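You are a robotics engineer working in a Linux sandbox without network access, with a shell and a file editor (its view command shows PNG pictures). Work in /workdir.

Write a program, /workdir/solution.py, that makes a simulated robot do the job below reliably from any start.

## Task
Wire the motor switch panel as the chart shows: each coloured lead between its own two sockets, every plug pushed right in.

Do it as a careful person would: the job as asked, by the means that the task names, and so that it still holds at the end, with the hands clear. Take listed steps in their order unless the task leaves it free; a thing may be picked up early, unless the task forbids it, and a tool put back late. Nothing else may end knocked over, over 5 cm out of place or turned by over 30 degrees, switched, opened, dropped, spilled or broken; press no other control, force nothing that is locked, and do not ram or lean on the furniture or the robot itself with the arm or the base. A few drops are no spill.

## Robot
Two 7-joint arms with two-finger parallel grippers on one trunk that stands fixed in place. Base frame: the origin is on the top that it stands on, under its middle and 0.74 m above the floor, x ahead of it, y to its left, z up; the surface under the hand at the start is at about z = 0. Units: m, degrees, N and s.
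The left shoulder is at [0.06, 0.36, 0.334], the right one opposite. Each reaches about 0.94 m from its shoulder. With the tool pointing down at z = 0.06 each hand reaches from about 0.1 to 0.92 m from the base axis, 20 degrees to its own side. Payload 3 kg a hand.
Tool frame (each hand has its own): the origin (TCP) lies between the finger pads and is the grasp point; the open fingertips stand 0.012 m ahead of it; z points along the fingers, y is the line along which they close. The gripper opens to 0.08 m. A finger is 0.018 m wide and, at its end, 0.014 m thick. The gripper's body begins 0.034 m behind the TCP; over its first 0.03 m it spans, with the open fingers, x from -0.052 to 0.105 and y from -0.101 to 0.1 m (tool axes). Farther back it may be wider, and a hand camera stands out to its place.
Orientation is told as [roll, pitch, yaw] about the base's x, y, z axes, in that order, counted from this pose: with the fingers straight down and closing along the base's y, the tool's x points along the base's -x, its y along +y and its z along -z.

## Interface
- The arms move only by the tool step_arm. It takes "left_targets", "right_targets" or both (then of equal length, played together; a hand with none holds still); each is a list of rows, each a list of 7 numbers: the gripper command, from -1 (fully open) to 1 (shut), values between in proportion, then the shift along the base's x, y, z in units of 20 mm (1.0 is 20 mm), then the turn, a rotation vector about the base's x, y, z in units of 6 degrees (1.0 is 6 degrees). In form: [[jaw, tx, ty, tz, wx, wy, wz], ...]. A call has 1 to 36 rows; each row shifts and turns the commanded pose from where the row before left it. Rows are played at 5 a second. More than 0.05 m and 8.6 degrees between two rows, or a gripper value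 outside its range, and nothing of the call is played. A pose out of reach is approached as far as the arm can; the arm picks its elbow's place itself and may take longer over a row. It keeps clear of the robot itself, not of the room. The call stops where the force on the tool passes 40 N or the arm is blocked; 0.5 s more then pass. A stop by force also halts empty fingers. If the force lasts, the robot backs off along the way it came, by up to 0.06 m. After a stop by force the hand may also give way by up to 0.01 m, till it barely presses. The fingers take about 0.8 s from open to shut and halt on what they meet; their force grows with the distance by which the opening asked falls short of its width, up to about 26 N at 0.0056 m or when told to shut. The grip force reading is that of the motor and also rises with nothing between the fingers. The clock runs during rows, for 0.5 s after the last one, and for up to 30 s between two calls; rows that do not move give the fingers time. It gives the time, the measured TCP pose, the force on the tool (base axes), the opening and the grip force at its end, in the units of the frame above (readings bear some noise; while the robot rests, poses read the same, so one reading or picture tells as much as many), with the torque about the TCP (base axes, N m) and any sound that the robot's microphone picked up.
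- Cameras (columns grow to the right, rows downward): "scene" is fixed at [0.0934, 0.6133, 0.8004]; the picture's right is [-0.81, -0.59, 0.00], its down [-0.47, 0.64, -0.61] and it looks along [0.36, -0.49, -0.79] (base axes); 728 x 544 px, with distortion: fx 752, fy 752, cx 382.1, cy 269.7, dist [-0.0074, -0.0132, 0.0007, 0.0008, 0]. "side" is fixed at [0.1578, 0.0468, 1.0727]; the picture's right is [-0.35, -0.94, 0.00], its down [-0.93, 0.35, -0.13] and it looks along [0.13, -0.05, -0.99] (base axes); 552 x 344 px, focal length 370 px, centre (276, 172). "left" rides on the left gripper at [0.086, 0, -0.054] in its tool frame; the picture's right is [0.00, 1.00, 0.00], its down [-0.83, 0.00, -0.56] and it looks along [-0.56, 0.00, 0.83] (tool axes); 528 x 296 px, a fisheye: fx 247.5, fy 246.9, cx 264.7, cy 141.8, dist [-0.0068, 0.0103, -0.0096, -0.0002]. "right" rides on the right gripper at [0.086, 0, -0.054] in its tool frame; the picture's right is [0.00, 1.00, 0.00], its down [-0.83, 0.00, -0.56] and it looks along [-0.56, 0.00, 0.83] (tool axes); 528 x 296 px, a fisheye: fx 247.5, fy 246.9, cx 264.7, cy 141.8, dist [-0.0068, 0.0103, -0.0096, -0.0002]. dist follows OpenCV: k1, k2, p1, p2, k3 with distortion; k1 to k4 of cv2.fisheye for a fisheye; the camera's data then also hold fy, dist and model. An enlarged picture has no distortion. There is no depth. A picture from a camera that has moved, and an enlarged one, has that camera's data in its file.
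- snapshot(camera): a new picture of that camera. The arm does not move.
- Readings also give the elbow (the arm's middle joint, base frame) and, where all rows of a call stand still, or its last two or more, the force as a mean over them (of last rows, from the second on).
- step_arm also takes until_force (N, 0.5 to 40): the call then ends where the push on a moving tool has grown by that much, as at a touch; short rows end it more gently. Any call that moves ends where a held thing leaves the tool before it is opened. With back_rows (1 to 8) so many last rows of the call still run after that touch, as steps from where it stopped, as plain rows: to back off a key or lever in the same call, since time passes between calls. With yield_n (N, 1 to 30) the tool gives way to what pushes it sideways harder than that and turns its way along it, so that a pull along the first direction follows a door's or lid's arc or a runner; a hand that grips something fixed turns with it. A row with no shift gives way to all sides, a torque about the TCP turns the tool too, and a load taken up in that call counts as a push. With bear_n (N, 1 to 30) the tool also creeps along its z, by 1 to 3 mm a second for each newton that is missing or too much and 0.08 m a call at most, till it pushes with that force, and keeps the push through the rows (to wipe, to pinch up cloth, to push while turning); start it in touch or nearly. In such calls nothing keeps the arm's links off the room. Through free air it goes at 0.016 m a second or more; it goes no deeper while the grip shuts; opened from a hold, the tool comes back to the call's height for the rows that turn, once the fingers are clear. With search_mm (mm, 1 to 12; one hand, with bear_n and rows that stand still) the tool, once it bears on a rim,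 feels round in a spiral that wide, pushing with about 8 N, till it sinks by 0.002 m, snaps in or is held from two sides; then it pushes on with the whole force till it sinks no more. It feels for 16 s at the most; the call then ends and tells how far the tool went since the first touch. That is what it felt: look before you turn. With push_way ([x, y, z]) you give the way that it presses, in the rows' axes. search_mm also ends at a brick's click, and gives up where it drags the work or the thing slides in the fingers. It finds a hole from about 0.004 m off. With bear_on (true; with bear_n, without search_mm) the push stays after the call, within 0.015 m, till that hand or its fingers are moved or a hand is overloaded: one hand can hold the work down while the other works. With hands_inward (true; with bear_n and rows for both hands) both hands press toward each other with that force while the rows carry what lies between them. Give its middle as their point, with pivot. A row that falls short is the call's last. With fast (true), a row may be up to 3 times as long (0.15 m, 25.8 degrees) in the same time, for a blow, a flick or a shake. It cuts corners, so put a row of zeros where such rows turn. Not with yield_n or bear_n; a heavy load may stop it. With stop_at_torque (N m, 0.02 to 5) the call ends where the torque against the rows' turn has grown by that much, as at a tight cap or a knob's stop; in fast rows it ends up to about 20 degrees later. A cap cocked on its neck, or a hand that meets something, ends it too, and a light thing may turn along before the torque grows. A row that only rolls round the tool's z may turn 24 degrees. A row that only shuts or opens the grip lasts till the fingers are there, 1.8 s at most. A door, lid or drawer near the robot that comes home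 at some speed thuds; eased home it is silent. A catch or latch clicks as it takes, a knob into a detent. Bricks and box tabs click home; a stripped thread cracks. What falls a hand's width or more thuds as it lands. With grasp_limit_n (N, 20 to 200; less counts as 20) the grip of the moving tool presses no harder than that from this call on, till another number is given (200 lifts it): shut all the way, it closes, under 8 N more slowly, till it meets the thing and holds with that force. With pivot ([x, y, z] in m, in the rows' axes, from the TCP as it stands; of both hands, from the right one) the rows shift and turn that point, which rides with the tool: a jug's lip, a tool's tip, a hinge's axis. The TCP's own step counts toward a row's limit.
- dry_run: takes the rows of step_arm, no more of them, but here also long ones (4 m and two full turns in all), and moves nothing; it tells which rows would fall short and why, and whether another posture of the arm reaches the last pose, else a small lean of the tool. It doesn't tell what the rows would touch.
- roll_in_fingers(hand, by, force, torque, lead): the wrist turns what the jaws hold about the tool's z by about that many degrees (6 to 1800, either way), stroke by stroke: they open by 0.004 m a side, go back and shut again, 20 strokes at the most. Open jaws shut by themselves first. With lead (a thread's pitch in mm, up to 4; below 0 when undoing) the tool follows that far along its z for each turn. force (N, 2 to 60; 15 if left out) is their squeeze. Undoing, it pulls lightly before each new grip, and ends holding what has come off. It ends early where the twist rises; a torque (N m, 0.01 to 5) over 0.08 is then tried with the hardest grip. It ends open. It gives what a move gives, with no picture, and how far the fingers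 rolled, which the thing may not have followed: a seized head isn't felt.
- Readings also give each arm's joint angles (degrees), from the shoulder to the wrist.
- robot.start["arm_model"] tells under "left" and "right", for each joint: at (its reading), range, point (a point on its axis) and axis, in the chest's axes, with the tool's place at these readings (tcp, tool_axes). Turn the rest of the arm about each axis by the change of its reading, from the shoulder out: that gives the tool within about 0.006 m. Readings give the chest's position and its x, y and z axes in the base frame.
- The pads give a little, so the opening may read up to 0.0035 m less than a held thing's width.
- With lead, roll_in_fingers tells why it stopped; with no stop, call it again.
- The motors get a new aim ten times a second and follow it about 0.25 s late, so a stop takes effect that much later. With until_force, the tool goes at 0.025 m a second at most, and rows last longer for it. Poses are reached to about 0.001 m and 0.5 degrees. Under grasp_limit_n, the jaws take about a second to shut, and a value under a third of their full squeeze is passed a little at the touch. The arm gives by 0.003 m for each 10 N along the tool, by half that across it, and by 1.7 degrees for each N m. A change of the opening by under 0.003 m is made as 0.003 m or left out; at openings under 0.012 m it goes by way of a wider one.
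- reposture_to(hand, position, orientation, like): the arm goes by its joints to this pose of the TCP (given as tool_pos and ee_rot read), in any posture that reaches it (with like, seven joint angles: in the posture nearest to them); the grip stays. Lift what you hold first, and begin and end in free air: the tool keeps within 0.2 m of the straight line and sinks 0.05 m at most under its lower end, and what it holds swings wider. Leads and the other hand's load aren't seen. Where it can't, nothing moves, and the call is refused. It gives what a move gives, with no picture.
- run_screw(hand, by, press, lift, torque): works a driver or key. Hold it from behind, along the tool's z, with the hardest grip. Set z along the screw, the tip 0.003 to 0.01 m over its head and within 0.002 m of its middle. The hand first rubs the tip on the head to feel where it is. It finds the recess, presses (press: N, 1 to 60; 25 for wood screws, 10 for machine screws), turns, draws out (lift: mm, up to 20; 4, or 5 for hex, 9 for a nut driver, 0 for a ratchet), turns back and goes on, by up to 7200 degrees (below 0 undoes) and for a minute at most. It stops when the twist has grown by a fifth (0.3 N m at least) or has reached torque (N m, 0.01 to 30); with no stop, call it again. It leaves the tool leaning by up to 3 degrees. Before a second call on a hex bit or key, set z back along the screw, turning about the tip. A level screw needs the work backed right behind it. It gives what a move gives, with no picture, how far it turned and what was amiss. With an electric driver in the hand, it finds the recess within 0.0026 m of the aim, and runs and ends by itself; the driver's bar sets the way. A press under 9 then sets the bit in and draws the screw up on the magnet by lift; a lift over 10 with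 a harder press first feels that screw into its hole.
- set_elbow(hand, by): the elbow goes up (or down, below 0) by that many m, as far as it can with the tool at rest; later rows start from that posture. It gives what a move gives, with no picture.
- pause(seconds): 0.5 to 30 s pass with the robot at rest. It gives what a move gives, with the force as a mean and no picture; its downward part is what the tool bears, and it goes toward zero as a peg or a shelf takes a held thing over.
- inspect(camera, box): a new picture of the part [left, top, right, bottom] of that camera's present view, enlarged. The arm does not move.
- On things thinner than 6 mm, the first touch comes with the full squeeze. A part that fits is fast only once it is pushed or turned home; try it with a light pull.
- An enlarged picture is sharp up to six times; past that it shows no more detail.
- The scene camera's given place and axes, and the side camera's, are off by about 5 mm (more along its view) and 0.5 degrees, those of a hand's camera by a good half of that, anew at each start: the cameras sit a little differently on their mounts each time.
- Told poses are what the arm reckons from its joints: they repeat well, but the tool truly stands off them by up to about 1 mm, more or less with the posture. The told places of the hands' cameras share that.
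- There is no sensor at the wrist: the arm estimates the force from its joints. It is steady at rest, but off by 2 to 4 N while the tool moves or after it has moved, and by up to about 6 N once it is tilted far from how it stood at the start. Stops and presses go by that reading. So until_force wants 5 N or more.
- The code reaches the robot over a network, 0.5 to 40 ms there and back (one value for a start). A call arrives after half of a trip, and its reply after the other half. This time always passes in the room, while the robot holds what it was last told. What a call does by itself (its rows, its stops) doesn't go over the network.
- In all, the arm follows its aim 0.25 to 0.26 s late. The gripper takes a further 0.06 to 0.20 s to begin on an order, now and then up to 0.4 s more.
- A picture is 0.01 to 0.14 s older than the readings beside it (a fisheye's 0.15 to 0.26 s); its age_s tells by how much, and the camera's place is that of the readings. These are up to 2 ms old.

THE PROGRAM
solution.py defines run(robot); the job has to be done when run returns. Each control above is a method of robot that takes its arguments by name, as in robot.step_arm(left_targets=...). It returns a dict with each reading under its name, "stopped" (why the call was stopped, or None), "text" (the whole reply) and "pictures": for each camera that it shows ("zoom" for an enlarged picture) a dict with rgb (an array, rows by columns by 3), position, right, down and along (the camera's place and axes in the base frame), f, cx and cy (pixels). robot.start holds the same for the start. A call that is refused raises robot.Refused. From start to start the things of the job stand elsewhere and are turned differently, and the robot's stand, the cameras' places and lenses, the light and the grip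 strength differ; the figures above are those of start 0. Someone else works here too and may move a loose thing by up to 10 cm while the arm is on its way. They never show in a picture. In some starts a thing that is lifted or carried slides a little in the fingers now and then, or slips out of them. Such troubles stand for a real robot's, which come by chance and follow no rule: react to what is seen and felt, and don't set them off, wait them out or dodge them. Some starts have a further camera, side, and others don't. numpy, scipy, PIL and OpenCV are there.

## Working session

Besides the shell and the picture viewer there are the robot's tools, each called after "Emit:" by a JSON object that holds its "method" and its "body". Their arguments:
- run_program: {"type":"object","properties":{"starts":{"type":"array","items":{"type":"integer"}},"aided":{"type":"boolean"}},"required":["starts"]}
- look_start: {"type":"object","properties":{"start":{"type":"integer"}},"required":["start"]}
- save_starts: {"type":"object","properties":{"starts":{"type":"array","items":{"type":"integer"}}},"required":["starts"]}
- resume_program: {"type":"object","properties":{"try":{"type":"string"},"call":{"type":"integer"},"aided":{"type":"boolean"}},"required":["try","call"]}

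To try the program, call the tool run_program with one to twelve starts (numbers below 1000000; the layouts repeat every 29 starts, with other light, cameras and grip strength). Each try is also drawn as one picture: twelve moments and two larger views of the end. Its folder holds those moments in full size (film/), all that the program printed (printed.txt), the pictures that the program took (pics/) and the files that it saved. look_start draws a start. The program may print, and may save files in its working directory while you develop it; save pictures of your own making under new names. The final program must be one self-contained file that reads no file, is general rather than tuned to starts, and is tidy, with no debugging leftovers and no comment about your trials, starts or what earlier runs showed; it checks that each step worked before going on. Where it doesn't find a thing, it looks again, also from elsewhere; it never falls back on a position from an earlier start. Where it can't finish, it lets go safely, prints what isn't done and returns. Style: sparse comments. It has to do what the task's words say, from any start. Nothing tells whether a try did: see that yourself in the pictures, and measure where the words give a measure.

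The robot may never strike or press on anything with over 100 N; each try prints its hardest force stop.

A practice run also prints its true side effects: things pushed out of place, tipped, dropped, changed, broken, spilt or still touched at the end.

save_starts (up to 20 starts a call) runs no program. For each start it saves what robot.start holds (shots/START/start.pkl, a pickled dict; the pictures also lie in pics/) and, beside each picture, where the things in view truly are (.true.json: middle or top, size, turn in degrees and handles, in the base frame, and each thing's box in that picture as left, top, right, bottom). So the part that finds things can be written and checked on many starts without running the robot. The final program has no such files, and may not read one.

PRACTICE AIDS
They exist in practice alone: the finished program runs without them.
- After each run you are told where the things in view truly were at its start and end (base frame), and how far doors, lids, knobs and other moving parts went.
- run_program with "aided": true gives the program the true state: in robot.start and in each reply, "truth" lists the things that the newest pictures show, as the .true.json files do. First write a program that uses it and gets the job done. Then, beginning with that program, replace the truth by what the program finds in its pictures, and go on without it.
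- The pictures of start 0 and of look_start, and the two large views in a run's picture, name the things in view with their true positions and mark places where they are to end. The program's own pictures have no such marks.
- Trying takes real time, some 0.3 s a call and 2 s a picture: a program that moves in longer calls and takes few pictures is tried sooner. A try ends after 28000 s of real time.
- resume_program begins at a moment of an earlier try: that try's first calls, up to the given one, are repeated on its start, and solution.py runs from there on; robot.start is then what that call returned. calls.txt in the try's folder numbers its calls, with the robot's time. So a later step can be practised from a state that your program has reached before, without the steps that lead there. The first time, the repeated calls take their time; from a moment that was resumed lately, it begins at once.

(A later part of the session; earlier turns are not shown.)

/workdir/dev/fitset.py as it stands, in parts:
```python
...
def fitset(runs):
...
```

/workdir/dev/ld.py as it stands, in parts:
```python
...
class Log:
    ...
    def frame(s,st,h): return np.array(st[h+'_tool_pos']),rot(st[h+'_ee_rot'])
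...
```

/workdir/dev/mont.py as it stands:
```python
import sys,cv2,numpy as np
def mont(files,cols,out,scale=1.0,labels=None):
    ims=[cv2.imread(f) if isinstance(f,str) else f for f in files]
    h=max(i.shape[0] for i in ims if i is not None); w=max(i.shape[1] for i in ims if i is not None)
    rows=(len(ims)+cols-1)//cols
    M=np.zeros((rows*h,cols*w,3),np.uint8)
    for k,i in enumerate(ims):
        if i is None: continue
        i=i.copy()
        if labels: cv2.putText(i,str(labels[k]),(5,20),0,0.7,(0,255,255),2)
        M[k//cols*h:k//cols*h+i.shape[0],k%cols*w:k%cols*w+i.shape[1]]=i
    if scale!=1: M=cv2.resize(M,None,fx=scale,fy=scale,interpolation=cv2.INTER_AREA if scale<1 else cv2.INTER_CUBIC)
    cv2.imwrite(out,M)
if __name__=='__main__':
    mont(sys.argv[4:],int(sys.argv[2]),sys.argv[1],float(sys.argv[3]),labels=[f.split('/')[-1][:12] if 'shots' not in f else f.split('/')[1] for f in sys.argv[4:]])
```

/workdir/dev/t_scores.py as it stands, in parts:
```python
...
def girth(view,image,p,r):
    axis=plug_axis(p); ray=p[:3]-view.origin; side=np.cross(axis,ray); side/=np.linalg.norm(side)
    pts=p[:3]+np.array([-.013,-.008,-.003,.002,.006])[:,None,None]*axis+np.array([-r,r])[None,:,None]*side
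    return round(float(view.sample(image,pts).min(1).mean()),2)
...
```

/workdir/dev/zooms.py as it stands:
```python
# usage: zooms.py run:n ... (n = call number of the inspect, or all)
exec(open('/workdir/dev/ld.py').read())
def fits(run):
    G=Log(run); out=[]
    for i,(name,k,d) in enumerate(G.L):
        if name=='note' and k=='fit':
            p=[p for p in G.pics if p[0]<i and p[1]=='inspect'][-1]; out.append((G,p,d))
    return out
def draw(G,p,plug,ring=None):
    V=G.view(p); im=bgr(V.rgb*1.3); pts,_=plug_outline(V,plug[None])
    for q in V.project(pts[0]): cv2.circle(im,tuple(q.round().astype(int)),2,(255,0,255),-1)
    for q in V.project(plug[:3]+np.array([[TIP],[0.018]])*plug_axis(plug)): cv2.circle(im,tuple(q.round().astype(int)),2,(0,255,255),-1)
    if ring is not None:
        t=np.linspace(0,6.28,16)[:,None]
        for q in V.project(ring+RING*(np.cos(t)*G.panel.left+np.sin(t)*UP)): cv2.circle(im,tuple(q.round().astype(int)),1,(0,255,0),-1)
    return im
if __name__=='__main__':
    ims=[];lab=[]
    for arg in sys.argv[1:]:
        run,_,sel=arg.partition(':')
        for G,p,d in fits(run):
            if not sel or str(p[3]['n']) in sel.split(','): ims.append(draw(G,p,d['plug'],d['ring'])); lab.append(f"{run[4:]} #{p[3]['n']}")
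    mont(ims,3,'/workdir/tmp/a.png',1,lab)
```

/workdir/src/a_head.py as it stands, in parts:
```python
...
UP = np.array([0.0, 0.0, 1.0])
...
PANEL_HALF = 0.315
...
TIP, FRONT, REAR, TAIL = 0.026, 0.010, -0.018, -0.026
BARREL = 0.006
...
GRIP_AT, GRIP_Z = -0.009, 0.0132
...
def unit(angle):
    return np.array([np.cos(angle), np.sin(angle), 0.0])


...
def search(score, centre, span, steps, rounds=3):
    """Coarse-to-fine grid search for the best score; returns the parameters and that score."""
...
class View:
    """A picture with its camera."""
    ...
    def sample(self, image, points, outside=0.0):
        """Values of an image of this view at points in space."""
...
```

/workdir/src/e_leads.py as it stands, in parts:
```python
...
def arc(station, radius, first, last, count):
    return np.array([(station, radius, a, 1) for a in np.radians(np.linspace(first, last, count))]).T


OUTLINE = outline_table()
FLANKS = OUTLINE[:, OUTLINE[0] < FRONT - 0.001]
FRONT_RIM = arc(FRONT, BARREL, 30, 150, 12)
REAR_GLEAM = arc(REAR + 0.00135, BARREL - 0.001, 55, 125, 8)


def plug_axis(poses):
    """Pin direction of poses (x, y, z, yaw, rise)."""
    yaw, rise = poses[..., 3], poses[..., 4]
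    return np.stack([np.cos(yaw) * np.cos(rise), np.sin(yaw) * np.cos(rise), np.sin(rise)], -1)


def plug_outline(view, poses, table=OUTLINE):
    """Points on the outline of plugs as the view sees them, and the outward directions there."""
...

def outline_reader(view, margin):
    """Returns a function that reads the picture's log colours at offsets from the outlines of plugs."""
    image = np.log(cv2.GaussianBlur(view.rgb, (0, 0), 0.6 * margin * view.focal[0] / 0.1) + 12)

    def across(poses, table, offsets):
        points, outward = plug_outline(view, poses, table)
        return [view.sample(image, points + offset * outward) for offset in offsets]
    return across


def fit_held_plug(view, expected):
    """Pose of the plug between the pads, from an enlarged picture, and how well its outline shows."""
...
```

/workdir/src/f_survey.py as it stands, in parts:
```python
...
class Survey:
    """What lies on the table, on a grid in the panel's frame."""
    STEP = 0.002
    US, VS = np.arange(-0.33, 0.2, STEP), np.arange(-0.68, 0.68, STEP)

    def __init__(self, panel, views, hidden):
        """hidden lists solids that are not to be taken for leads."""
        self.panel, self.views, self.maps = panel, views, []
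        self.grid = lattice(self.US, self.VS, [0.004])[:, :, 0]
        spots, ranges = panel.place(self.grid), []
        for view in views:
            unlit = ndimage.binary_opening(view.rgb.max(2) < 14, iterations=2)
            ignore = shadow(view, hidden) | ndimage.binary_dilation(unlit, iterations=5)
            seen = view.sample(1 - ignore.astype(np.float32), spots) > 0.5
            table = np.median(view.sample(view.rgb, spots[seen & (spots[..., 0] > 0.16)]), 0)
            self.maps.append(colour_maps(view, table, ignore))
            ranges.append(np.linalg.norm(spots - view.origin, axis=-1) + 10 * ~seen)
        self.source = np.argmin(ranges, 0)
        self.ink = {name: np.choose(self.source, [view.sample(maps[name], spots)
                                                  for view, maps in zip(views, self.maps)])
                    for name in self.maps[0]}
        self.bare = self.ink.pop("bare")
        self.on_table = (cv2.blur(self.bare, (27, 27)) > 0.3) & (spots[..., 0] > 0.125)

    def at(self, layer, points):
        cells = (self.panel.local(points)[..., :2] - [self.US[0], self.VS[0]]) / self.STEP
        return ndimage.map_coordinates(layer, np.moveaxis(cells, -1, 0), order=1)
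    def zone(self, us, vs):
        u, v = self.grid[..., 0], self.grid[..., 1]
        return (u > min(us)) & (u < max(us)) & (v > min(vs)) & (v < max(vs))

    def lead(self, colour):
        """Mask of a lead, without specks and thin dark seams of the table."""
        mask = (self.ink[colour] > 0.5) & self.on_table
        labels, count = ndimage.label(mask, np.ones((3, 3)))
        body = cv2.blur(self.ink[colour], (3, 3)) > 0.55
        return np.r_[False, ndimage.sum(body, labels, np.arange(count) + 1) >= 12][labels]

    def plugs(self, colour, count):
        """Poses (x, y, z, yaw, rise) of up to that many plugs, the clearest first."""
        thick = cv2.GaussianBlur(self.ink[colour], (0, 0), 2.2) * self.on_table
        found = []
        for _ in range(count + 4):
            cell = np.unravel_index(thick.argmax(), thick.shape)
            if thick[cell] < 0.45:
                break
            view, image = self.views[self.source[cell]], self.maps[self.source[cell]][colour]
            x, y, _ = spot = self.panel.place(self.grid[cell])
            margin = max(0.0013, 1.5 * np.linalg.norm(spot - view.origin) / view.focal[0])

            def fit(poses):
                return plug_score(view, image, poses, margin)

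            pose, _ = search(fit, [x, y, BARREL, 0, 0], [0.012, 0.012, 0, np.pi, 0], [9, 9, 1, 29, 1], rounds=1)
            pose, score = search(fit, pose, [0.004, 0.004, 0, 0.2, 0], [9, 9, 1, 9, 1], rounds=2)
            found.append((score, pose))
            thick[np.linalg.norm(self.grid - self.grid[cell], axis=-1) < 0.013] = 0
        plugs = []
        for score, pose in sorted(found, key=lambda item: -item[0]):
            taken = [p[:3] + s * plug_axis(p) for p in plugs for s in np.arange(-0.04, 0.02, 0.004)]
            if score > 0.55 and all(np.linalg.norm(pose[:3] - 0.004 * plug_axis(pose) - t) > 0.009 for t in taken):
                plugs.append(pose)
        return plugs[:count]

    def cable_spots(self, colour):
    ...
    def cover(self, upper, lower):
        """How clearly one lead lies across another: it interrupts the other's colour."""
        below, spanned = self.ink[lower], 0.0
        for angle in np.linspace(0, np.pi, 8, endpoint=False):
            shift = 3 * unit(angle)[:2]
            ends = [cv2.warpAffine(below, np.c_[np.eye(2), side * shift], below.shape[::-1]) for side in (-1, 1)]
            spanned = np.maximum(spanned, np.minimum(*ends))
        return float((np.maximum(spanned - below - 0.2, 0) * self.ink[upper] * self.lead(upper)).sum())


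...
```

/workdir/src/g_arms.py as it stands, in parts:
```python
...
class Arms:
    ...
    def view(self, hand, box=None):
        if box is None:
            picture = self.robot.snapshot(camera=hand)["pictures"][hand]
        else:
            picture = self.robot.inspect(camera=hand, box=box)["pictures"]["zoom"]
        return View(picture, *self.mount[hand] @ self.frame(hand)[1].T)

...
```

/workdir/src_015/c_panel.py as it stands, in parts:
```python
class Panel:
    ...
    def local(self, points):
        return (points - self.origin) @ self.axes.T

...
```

View /workdir/tmp/a.png

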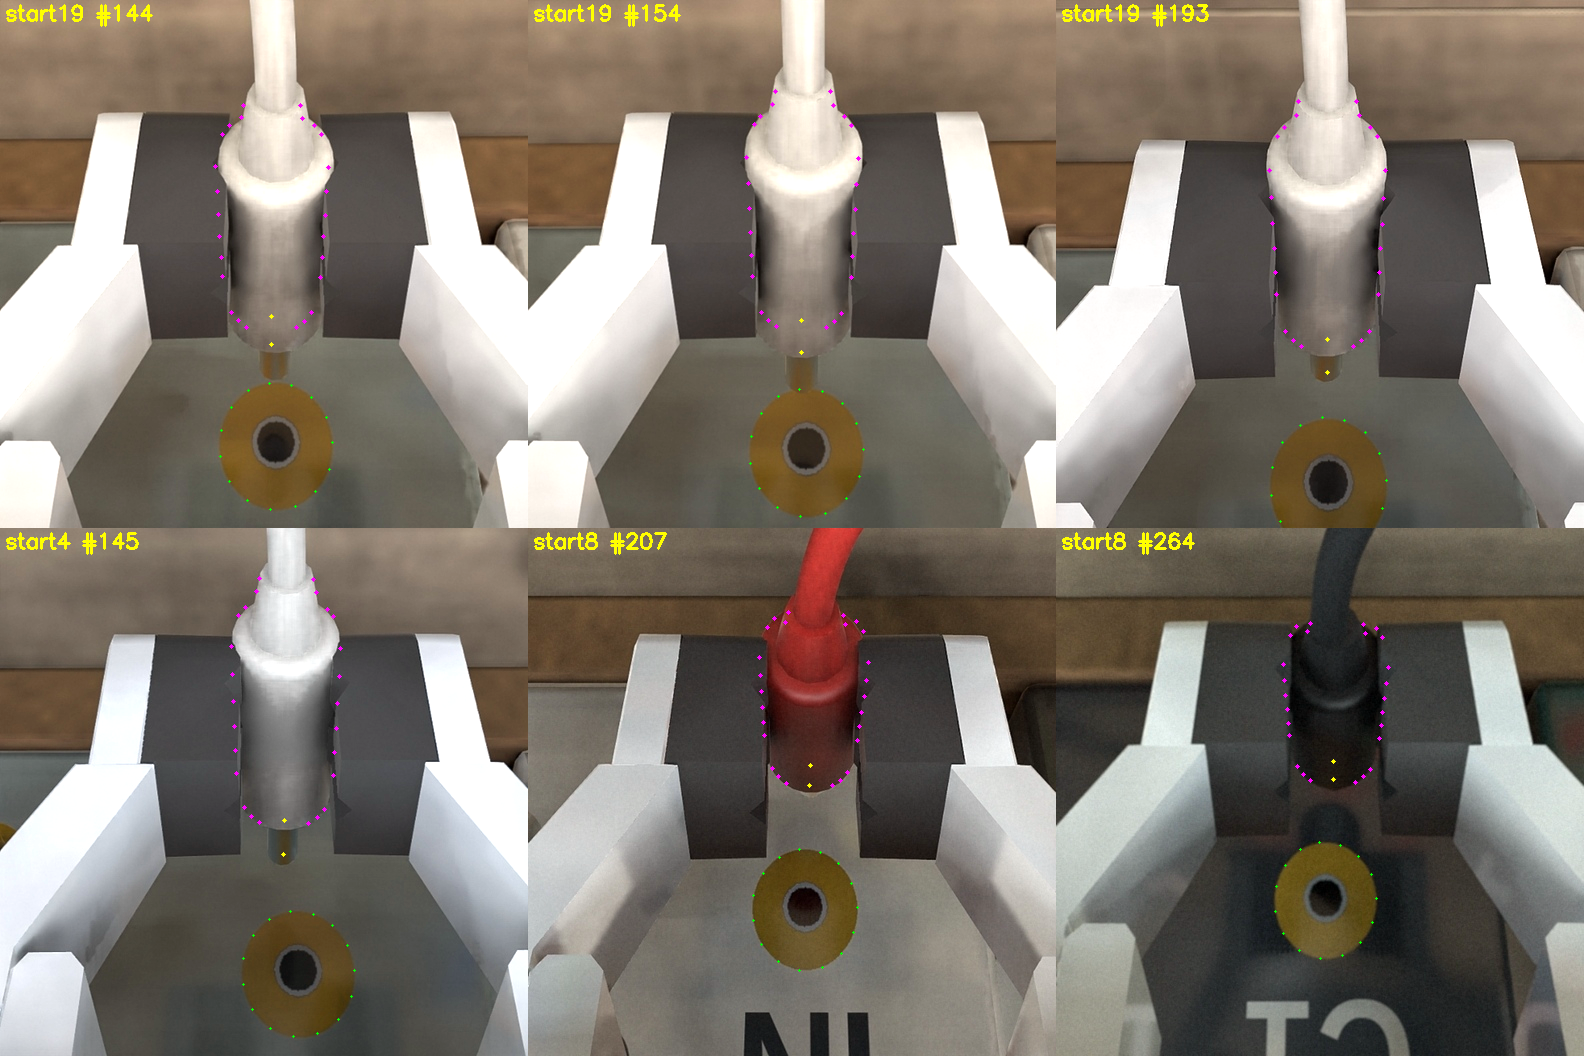

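```bash
cd /workdir; cat dev/t_fit2.py dev/fitset.py; ls tmp | head -30
```

```text
exec(open('/workdir/dev/ld.py').read())
S=pickle.load(open('/workdir/tmp/fitset.pkl','rb'))
for s in S:
    V=View.__new__(View); V.__dict__=s['V']; V.rgb=V.rgb.astype(np.float32); s['V']=V
exec(open('/workdir/tmp/fit2.py').read())
E=[];rng=np.random.default_rng(0); t0=time.time()
for s in S:
    pl,q=fit_held_plug(s['V'],s['ex']); tp=s['true']; tip=lambda p:p[:3]+TIP*plug_axis(p)
    pert=[]
    if len(sys.argv)>1:
      for dd in ([0.007,0,0,0,0],[-0.007,0,0,0,0],[0,0,0,0,0.25],[0,0,0,0,-0.25]):
        p2,_=fit_held_plug(s['V'],s['ex']+dd); pert.append(np.degrees(p2[4]-pl[4]))
    flag=len(pert) and np.abs(pert).max()>2.5
    if tp is not None:
        e=(tip(pl)-tip(tp))*1000; er=np.degrees(pl[4]-tp[4]); E.append([*e,er,s['pitch']]); flag=flag or abs(er)>1.8 or abs(e[2])>1.6 or abs(e[0])>3
    if flag or tp is None: print(s['run'][9:],s['n'],s['colour'][:3],f"p{s['pitch']:.0f} q {q:.2f} rise {np.degrees(pl[4]):.1f} d",((pl-s['ex'])[:3]*1000).round(1),'' if tp is None else f"err {e.round(1)} rise err {er:.1f}",np.round(pert))
E=np.array(E)
for m in (E[:,4]>-5,E[:,4]<=-5): print(m.sum(),'median',np.median(E[m,:4],0),'mad',np.median(np.abs(E[m,:4]-np.median(E[m,:4],0)),0)*1.48)
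print((time.time()-t0)/len(S))
exec(open('/workdir/dev/zooms.py').read().split("if __name__")[0])
def fitset(runs):
    out=[]
    for run in runs:
        for G,p,d in fits(run):
            V=G.view(p); pos,ax=d['frame']; di=ax@d['held'][1]; ex=np.r_[pos+ax@d['held'][0],np.arctan2(di[1],di[0]),np.arcsin(di[2])]
            T=[t for t in p[3].get('truth',[]) if t['name']==d['colour']+' plug']; tp=None
            if T:
                t=min(T,key=lambda t:np.linalg.norm(t['centre']-ex[:3])); tp=np.r_[t['centre'],ex[3],np.radians(t['tilt']-90)]
            V.rgb=V.rgb.astype(np.uint8)
            out.append(dict(run=run,n=p[3]['n'],colour=d['colour'],V=V,ex=ex,true=tp,old=d['plug'],pitch=np.degrees(np.arcsin(-ax[0,2])),frame=(pos,ax),hand=d['hand'],ring=d['ring'],socket=d['socket'],panel=G.panel))
    return out
R15=['015_start%d'%i for i in (0,7,1,24,4)]
a.png
b.png
ba.py
fing.py
fing2.py
fit2.py
fitset.pkl
m.py
t.py
```

```bash
cd /workdir; cat > dev/mkfitset.py <<'E'
exec(open('/workdir/dev/fitset.py').read())
S=[]
for run in sys.argv[1:]:
    G=Log(run)
    for s in fitset([run]):
        i=next(i for i,e in enumerate(G.L) if e[0]=='inspect' and e[2]['n']==s['n']); s['searched']=False; s['tipz']=None; h=s['hand']
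        for name,k,d in G.L[i+2:]:
            if name=='step_arm': st=d
            if name=='note' and k=='search': s['searched']=True
            if name=='note' and k=='push':
                break
            if name=='note' and k in('enter','search'):
                pos,ax=G.frame(st,h); p0,a0=s['frame']
                if d['depth']>0.006: s['tipz']=(p0+a0@((s['ring']+d['depth']*G.panel.inward-pos)@ax))
            if name=='note' and k in('fit','trouble'): break
        s['width']=[p for p in G.pics if p[3]['n']==s['n']][0][4][h+'_gripper_width']
        s['V']=s['V'].__dict__; s['panel']=(*s['panel'].origin[:2],s['panel'].yaw); S.append(s)
pickle.dump(S,open('/workdir/tmp/fitset.pkl','wb')); print(len(S))
E
python3 dev/mkfitset.py 015_start{0,7,1,24,4} 017_start{4,8,19,26,27}
cat > dev/t_fit2.py <<'E'
exec(open('/workdir/dev/ld.py').read())
S=pickle.load(open('/workdir/tmp/fitset.pkl','rb'))
for s in S:
    V=View.__new__(View); V.__dict__=s['V']; V.rgb=V.rgb.astype(np.float32); s['V']=V
if len(sys.argv)>1: exec(open(sys.argv[1]).read())
E=[];t0=time.time()
for s in S:
    pl,q=fit_held_plug(s['V'],s['ex']); s['new']=pl; tp=s['true']; tip=lambda p:p[:3]+TIP*plug_axis(p)
    felt=None if s['tipz'] is None else (tip(pl)-s['tipz'])*1000
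    flag=s['searched'] and (felt is None or np.abs(felt[1:]).max()>1.5)
    if tp is not None:
        e=(tip(pl)-tip(tp))*1000; er=np.degrees(pl[4]-tp[4]); E.append([*e,er,s['pitch']]); flag=flag or abs(er)>2 or abs(e[2])>1.8 or abs(e[0])>3
    else: flag=flag or felt is None or np.abs(felt[1:]).max()>1.2
    if flag: print(s['run'][:3],s['run'][9:],s['n'],s['colour'][:3],f"p{s['pitch']:.0f} w{s['width']*1000:.1f} q {q:.2f} rise {np.degrees(pl[4]):.1f} d",((pl-s['ex'])[:3]*1000).round(1),'' if tp is None else f"err {e.round(1)} rise err {er:.1f}",'S' if s['searched'] else '',None if felt is None else felt[1:].round(1))
E=np.array(E)
for m in (E[:,4]>-5,E[:,4]<=-5): print(m.sum(),'median',np.median(E[m,:4],0),'mad',np.median(np.abs(E[m,:4]-np.median(E[m,:4],0)),0)*1.48)
print((time.time()-t0)/len(S))
E
python3 dev/t_fit2.py
```

```text
156
015 0 213 bla p-14 w10.4 q 0.62 rise -19.3 d [ 4.5  0.  -0.5] err [ 18.9   0.4 -14.3] rise err -27.3  [-0.1 -0.2]
015 0 255 bla p-18 w10.1 q 0.70 rise 6.5 d [6.5 0.4 0.7] err [0.5 0.9 3.7] rise err 6.5  [-0.6  4.7]
015 0 338 gre p-18 w10.1 q 0.72 rise 7.5 d [-0.5  0.4  0.5] err [-1.2  1.2  2.7] rise err 4.5  [0.  3.7]
015 7 161 whi p-14 w10.1 q 0.59 rise 2.4 d [3.5 0.3 0.6]   [-0.4  3.2]
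015 7 218 bla p-14 w10.0 q 0.61 rise 4.9 d [-5.5 -0.7  0.5] err [-0.8  0.8 -2. ] rise err -2.1  [0.  7.6]
015 7 252 bla p-14 w10.1 q 0.53 rise -8.1 d [-3.   0.6 -0.1] err [ 15.4   0.7 -27. ] rise err -53.1  [-0.3 -0.7]
015 1 195 whi p-14 w9.9 q 0.57 rise 2.9 d [8.2 0.4 0.2]   None
015 1 299 gre p-14 w10.5 q 0.71 rise 0.4 d [ 1.8  0.  -0.1] err [ 0.6  0.4 -0.1] rise err 0.4 S None
015 1 306 gre p-15 w10.5 q 0.61 rise -20.4 d [ 0.3 -0.2 -6.1] err [ -2.2   0.8 -14.8] rise err -19.4 S None
015 1 335 gre p-14 w9.9 q 0.70 rise -3.6 d [ 1.3  0.2 -0.6] err [ 0.7  0.7 -1.2] rise err 0.4 S None
015 1 342 gre p-14 w10.2 q 0.67 rise -20.3 d [-12.8  -0.7  -0.3] err [-16.5   0.9  -9. ] rise err -18.3 S None
015 1 411 gre p-14 w9.9 q 0.63 rise 1.9 d [-0.5  0.3  0.1] err [-1.6  1.1  1.5] rise err 2.9 S [0.1 3.4]
015 1 421 gre p-14 w9.9 q 0.58 rise -2.6 d [-10.5  -0.   -0.1] err [-4.1  0.8 -5.3] rise err -7.6  [-0.3  4. ]
015 24 165 whi p-14 w10.1 q 0.61 rise -1.5 d [1.3 0.2 0.3]  S None
015 24 172 whi p-14 w10.1 q 0.71 rise -20.7 d [-2.  -0.7 -0.4]  S None
015 24 568 gre p-15 w10.1 q 0.63 rise -16.2 d [ 8.3 -0.1 -1.4] err [ 5.  -1.  -4.6] rise err -3.2 S [-0.2 -3.1]
015 4 182 whi p-14 w10.1 q 0.72 rise -1.8 d [ 1.2  0.5 -0.2]   None
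017 4 125 yel p-14 w10.5 q 0.77 rise -6.8 d [ 4.3  0.9 -0.4] err [ 3.8  0.9 -0.9] rise err 1.2  [ 0.5 -0.6]
017 19 144 whi p-0 w10.0 q 0.56 rise -2.6 d [-0.7  0.2  0.1]  S [-0.3 -5.9]
017 19 154 whi p0 w10.0 q 0.54 rise 0.2 d [-1.   0.2  0.3]  S None
51 median [-0.17  0.44 -0.22 -0.24] mad [0.76 0.61 0.61 0.56]
77 median [-0.6   0.42 -0.48 -0.28] mad [1.28 0.65 0.7  0.76]
0.4638863633840512
```

```bash
cd /workdir; cat > tmp/fit3.py <<'E'
PIN_END = np.array([(0.0245, 0.0017, a, 0) for a in (0, np.pi)]).T
def fit_held_plug(view, expected):
    basis = np.zeros((4, 5))
    basis[:, :3] = [unit(expected[3]), unit(expected[3] + np.pi / 2), UP, -0.5 * GRIP_AT * UP]
    basis[3, 4] = 1
    weight = np.where((FLANKS[3] == 0) & (FLANKS[0] > -0.012), 0.3, 1.0)
    ray = (expected[:3] - view.origin) / np.linalg.norm(expected[:3] - view.origin)

    def scorer(margin):
        across = outline_reader(view, margin)

        def score(changes):
            poses = expected + changes @ basis
            flanks = np.linalg.norm(np.subtract(*across(poses, FLANKS, (-margin, margin))), axis=-1)
            front = np.subtract(*across(poses, FRONT_RIM, (-margin, margin))).reshape(len(poses), 2, -1, 3)
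            front = np.linalg.norm(front.mean(2), axis=-1).min(1)
            inner, ridge, outer = across(poses, REAR_GLEAM, (-0.0007, 0, 0.0007))
            gleam = (ridge - 0.35 * inner - 0.65 * outer).mean((1, 2))
            gold = (np.subtract(*across(poses, PIN_END, (-0.001, 0.0012))) @ [1, 0, -1]).min(1)
            shown = np.clip((np.arccos(plug_axis(poses) @ ray) - A0) / 0.12, 0, 1)
            doubt = np.log1p((changes / [0.004, 0.001, 0.001, 0.07]) ** 2) @ [0.02, 0.01, 0.04, 0.01]
            return (0.4 * np.tanh(flanks / 0.35) @ weight / weight.sum() + 0.3 * front / (front + 0.1)
                    + 0.3 * np.tanh(gleam / 0.25) + W * shown * (np.tanh(np.maximum(gold, 0) / 0.25) - 0.4) - doubt - P * changes[:, 3] ** 2)
        return score

    change, _ = search(scorer(0.0005), np.zeros(4), [0.012, 0.0008, 0.005, 0.35], [17, 3, 21, 23], rounds=1)
    change, score = search(scorer(0.0003), change, [0.002, 0.0007, 0.001, 0.05], [9, 7, 9, 9], rounds=2)
    return expected + change @ basis, score
A0,W,P=0.5,0.2,1.5
E
python3 dev/t_fit2.py tmp/fit3.py
```

```text
015 0 213 bla p-14 w10.4 q 0.62 rise -19.3 d [ 4.5  0.  -0.5] err [ 18.9   0.4 -14.3] rise err -27.3  [-0.1 -0.2]
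015 0 255 bla p-18 w10.1 q 0.70 rise 6.5 d [6.5 0.4 0.7] err [0.5 0.9 3.7] rise err 6.5  [-0.6  4.7]
015 0 338 gre p-18 w10.1 q 0.72 rise 7.5 d [-0.5  0.4  0.5] err [-1.2  1.2  2.7] rise err 4.5  [0.  3.7]
015 7 161 whi p-14 w10.1 q 0.59 rise 2.4 d [3.5 0.3 0.6]   [-0.4  3.2]
015 7 218 bla p-14 w10.0 q 0.61 rise 4.9 d [-5.5 -0.7  0.5] err [-0.8  0.8 -2. ] rise err -2.1  [0.  7.6]
015 7 252 bla p-14 w10.1 q 0.53 rise -8.1 d [-3.   0.6 -0.1] err [ 15.4   0.7 -27. ] rise err -53.1  [-0.3 -0.7]
015 1 195 whi p-14 w9.9 q 0.57 rise 2.9 d [8.2 0.4 0.2]   None
015 1 299 gre p-14 w10.5 q 0.71 rise 0.4 d [ 1.8  0.  -0.1] err [ 0.6  0.4 -0.1] rise err 0.4 S None
015 1 306 gre p-15 w10.5 q 0.61 rise -20.4 d [ 0.3 -0.2 -6.1] err [ -2.2   0.8 -14.8] rise err -19.4 S None
015 1 335 gre p-14 w9.9 q 0.70 rise -3.6 d [ 1.3  0.2 -0.6] err [ 0.7  0.7 -1.2] rise err 0.4 S None
015 1 342 gre p-14 w10.2 q 0.67 rise -20.3 d [-12.8  -0.7  -0.3] err [-16.5   0.9  -9. ] rise err -18.3 S None
015 1 411 gre p-14 w9.9 q 0.63 rise 1.9 d [-0.5  0.3  0.1] err [-1.6  1.1  1.5] rise err 2.9 S [0.1 3.4]
015 1 421 gre p-14 w9.9 q 0.58 rise -2.6 d [-10.5  -0.   -0.1] err [-4.1  0.8 -5.3] rise err -7.6  [-0.3  4. ]
015 24 165 whi p-14 w10.1 q 0.61 rise -1.5 d [1.3 0.2 0.3]  S None
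015 24 172 whi p-14 w10.1 q 0.71 rise -20.7 d [-2.  -0.7 -0.4]  S None
015 24 568 gre p-15 w10.1 q 0.63 rise -16.2 d [ 8.3 -0.1 -1.4] err [ 5.  -1.  -4.6] rise err -3.2 S [-0.2 -3.1]
015 4 164 whi p0 w10.5 q 0.57 rise -3.0 d [-0.7  0.3 -0.3]   [ 0.3 -1.9]
015 4 182 whi p-14 w10.1 q 0.72 rise -1.8 d [ 1.2  0.5 -0.2]   None
017 4 125 yel p-14 w10.5 q 0.77 rise -6.8 d [ 4.3  0.9 -0.4] err [ 3.8  0.9 -0.9] rise err 1.2  [ 0.5 -0.6]
017 19 144 whi p-0 w10.0 q 0.62 rise 2.5 d [1.  0.6 0.6]  S [ 0.1 -3.1]
017 19 154 whi p0 w10.0 q 0.60 rise 3.4 d [-0.2  0.2  0.6]  S None
51 median [-0.11  0.4   0.    0.28] mad [0.66 0.6  0.5  0.72]
77 median [-0.6   0.42 -0.47 -0.25] mad [1.28 0.65 0.69 0.72]
0.46837384425676787
```

```bash
cd /workdir; rm -rf src_017; cp -r src src_017; python3 - <<'E'
import re
def sub(f,a,b,n=1):
    s=open(f).read(); assert s.count(a)==n,(f,a,s.count(a)); open(f,'w').write(s.replace(a,b))
# ---- leads
f='src/e_leads.py'
sub(f,'''REAR_GLEAM = arc(REAR + 0.00135, BARREL - 0.001, 55, 125, 8)
''','''REAR_GLEAM = arc(REAR + 0.00135, BARREL - 0.001, 55, 125, 8)
PIN_END = np.array([(TIP - 0.0015, 0.0017, a, 0) for a in (0, np.pi)]).T
''')
sub(f,'''def outline_reader(view, margin):''','''def girth(view, image, pose):
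    """About 1 where the image's colour is as wide as a plug's barrel there, much less on a cable."""
    points, outward = plug_outline(view, pose[None], OUTLINE[:, :12])
    return view.sample(image, points - 0.002 * outward).reshape(-1, 2).min(1).mean()


def outline_reader(view, margin):''')
sub(f,'''    weight = np.where((FLANKS[3] == 0) & (FLANKS[0] > -0.012), 0.3, 1.0)
''','''    weight = np.where((FLANKS[3] == 0) & (FLANKS[0] > -0.012), 0.3, 1.0)
    ray = (expected[:3] - view.origin) / np.linalg.norm(expected[:3] - view.origin)
''')
sub(f,'''            doubt = np.log1p((changes / [0.004, 0.001, 0.001, 0.07]) ** 2) @ [0.02, 0.01, 0.04, 0.01]
            return (0.4 * np.tanh(flanks / 0.35) @ weight / weight.sum() + 0.3 * front / (front + 0.1)
                    + 0.3 * np.tanh(gleam / 0.25) - doubt - 1.5 * changes[:, 3] ** 2)
''','''            gold = (np.subtract(*across(poses, PIN_END, (-0.001, 0.0012))) @ [1, 0, -1]).min(1).clip(0)
            pin_shows = np.clip((np.arccos(plug_axis(poses) @ ray) - 0.5) / 0.12, 0, 1)
            doubt = np.log1p((changes / [0.004, 0.001, 0.001, 0.07]) ** 2) @ [0.02, 0.01, 0.04, 0.01]
            return (0.4 * np.tanh(flanks / 0.35) @ weight / weight.sum() + 0.3 * front / (front + 0.1)
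                    + 0.3 * np.tanh(gleam / 0.25) + 0.2 * pin_shows * (np.tanh(gold / 0.25) - 0.4)
                    - doubt - 1.5 * changes[:, 3] ** 2)
''')
# ---- survey
f='src/f_survey.py'
sub(f,"np.arange(-0.33, 0.2, STEP)","np.arange(-0.33, 0.15, STEP)")
sub(f,'''        self.on_table = (cv2.blur(self.bare, (27, 27)) > 0.3) & (spots[..., 0] > 0.125)
''','''        self.on_table = (cv2.blur(self.bare, (27, 27)) > 0.3) & (spots[..., 0] > 0.125)
        self.on_table &= ~self.zone((0, 1), (-PANEL_HALF, PANEL_HALF))
        self.found = {}
''')
sub(f,'''    def plugs(self, colour, count):
        """Poses (x, y, z, yaw, rise) of up to that many plugs, the clearest first."""
        thick = cv2.GaussianBlur(self.ink[colour], (0, 0), 2.2) * self.on_table
        found = []
        for _ in range(count + 4):
''','''    def plugs(self, colour):
        """Poses (x, y, z, yaw, rise) of a lead's loose plugs, the clearest first."""
        if colour not in self.found:
            plugs = self.found[colour] = []
            for _, pose in sorted(self.plug_candidates(colour), key=lambda item: -item[0]):
                taken = [p[:3] + s * plug_axis(p) for p in plugs for s in np.arange(-0.04, 0.02, 0.004)]
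                if all(np.linalg.norm(pose[:3] - 0.004 * plug_axis(pose) - t) > 0.009 for t in taken):
                    plugs.append(pose)
        return self.found[colour]

    def plug_candidates(self, colour):
        thick = cv2.GaussianBlur(self.ink[colour], (0, 0), 2.2) * self.on_table
        for _ in range(7):
''')
sub(f,'''            found.append((score, pose))
            thick[np.linalg.norm(self.grid - self.grid[cell], axis=-1) < 0.013] = 0
        plugs = []
        for score, pose in sorted(found, key=lambda item: -item[0]):
            taken = [p[:3] + s * plug_axis(p) for p in plugs for s in np.arange(-0.04, 0.02, 0.004)]
            if score > 0.55 and all(np.linalg.norm(pose[:3] - 0.004 * plug_axis(pose) - t) > 0.009 for t in taken):
                plugs.append(pose)
        return plugs[:count]
''','''            if score > 0.55 and girth(view, image, pose) > 0.5:
                yield score, pose
            thick[np.linalg.norm(self.grid - self.grid[cell], axis=-1) < 0.013] = 0

    def loose_lead(self, colour):
        """Mask of a lead that lies on the table, without marks of its colour far from its plugs."""
        ends = [self.panel.local(pose[:3]) for pose in self.plugs(colour)[:2]]
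        if len(ends) < 2:
            return self.lead(colour)
        return self.lead(colour) & (sum(np.linalg.norm(self.grid - end, axis=-1) for end in ends) < 0.4)
''')
sub(f,"* self.ink[upper] * self.lead(upper)).sum())","* self.ink[upper] * self.loose_lead(upper)).sum())")
E
grep -n "plugs(" src/*.py dev/*.py | grep -v "^dev/[xe][0-9]"
```

```text
src/f_survey.py:63:    def plugs(self, colour):
src/f_survey.py:94:        ends = [self.panel.local(pose[:3]) for pose in self.plugs(colour)[:2]]
src/h_plan.py:148:        found = [(0, Hold("plug", pose, 0, None)) for pose in survey.plugs(colour, len(free))]
src/i_job.py:124:        poses = near.plugs(move.colour, 3) if move.hold.kind == "plug" else near.cable_spots(move.colour)
dev/masks.py:10:        for p in sv.plugs(c,len(pl.free_sockets(c))):
dev/t_scores.py:16:            found=sv.plugs(c,n+1)
dev/t_survey.py:12:        DEBUG.clear(); pl=S.plugs(c,2); line.append(c[:3]+' '+' '.join(f'{d:.2f}' for d in DEBUG))
```

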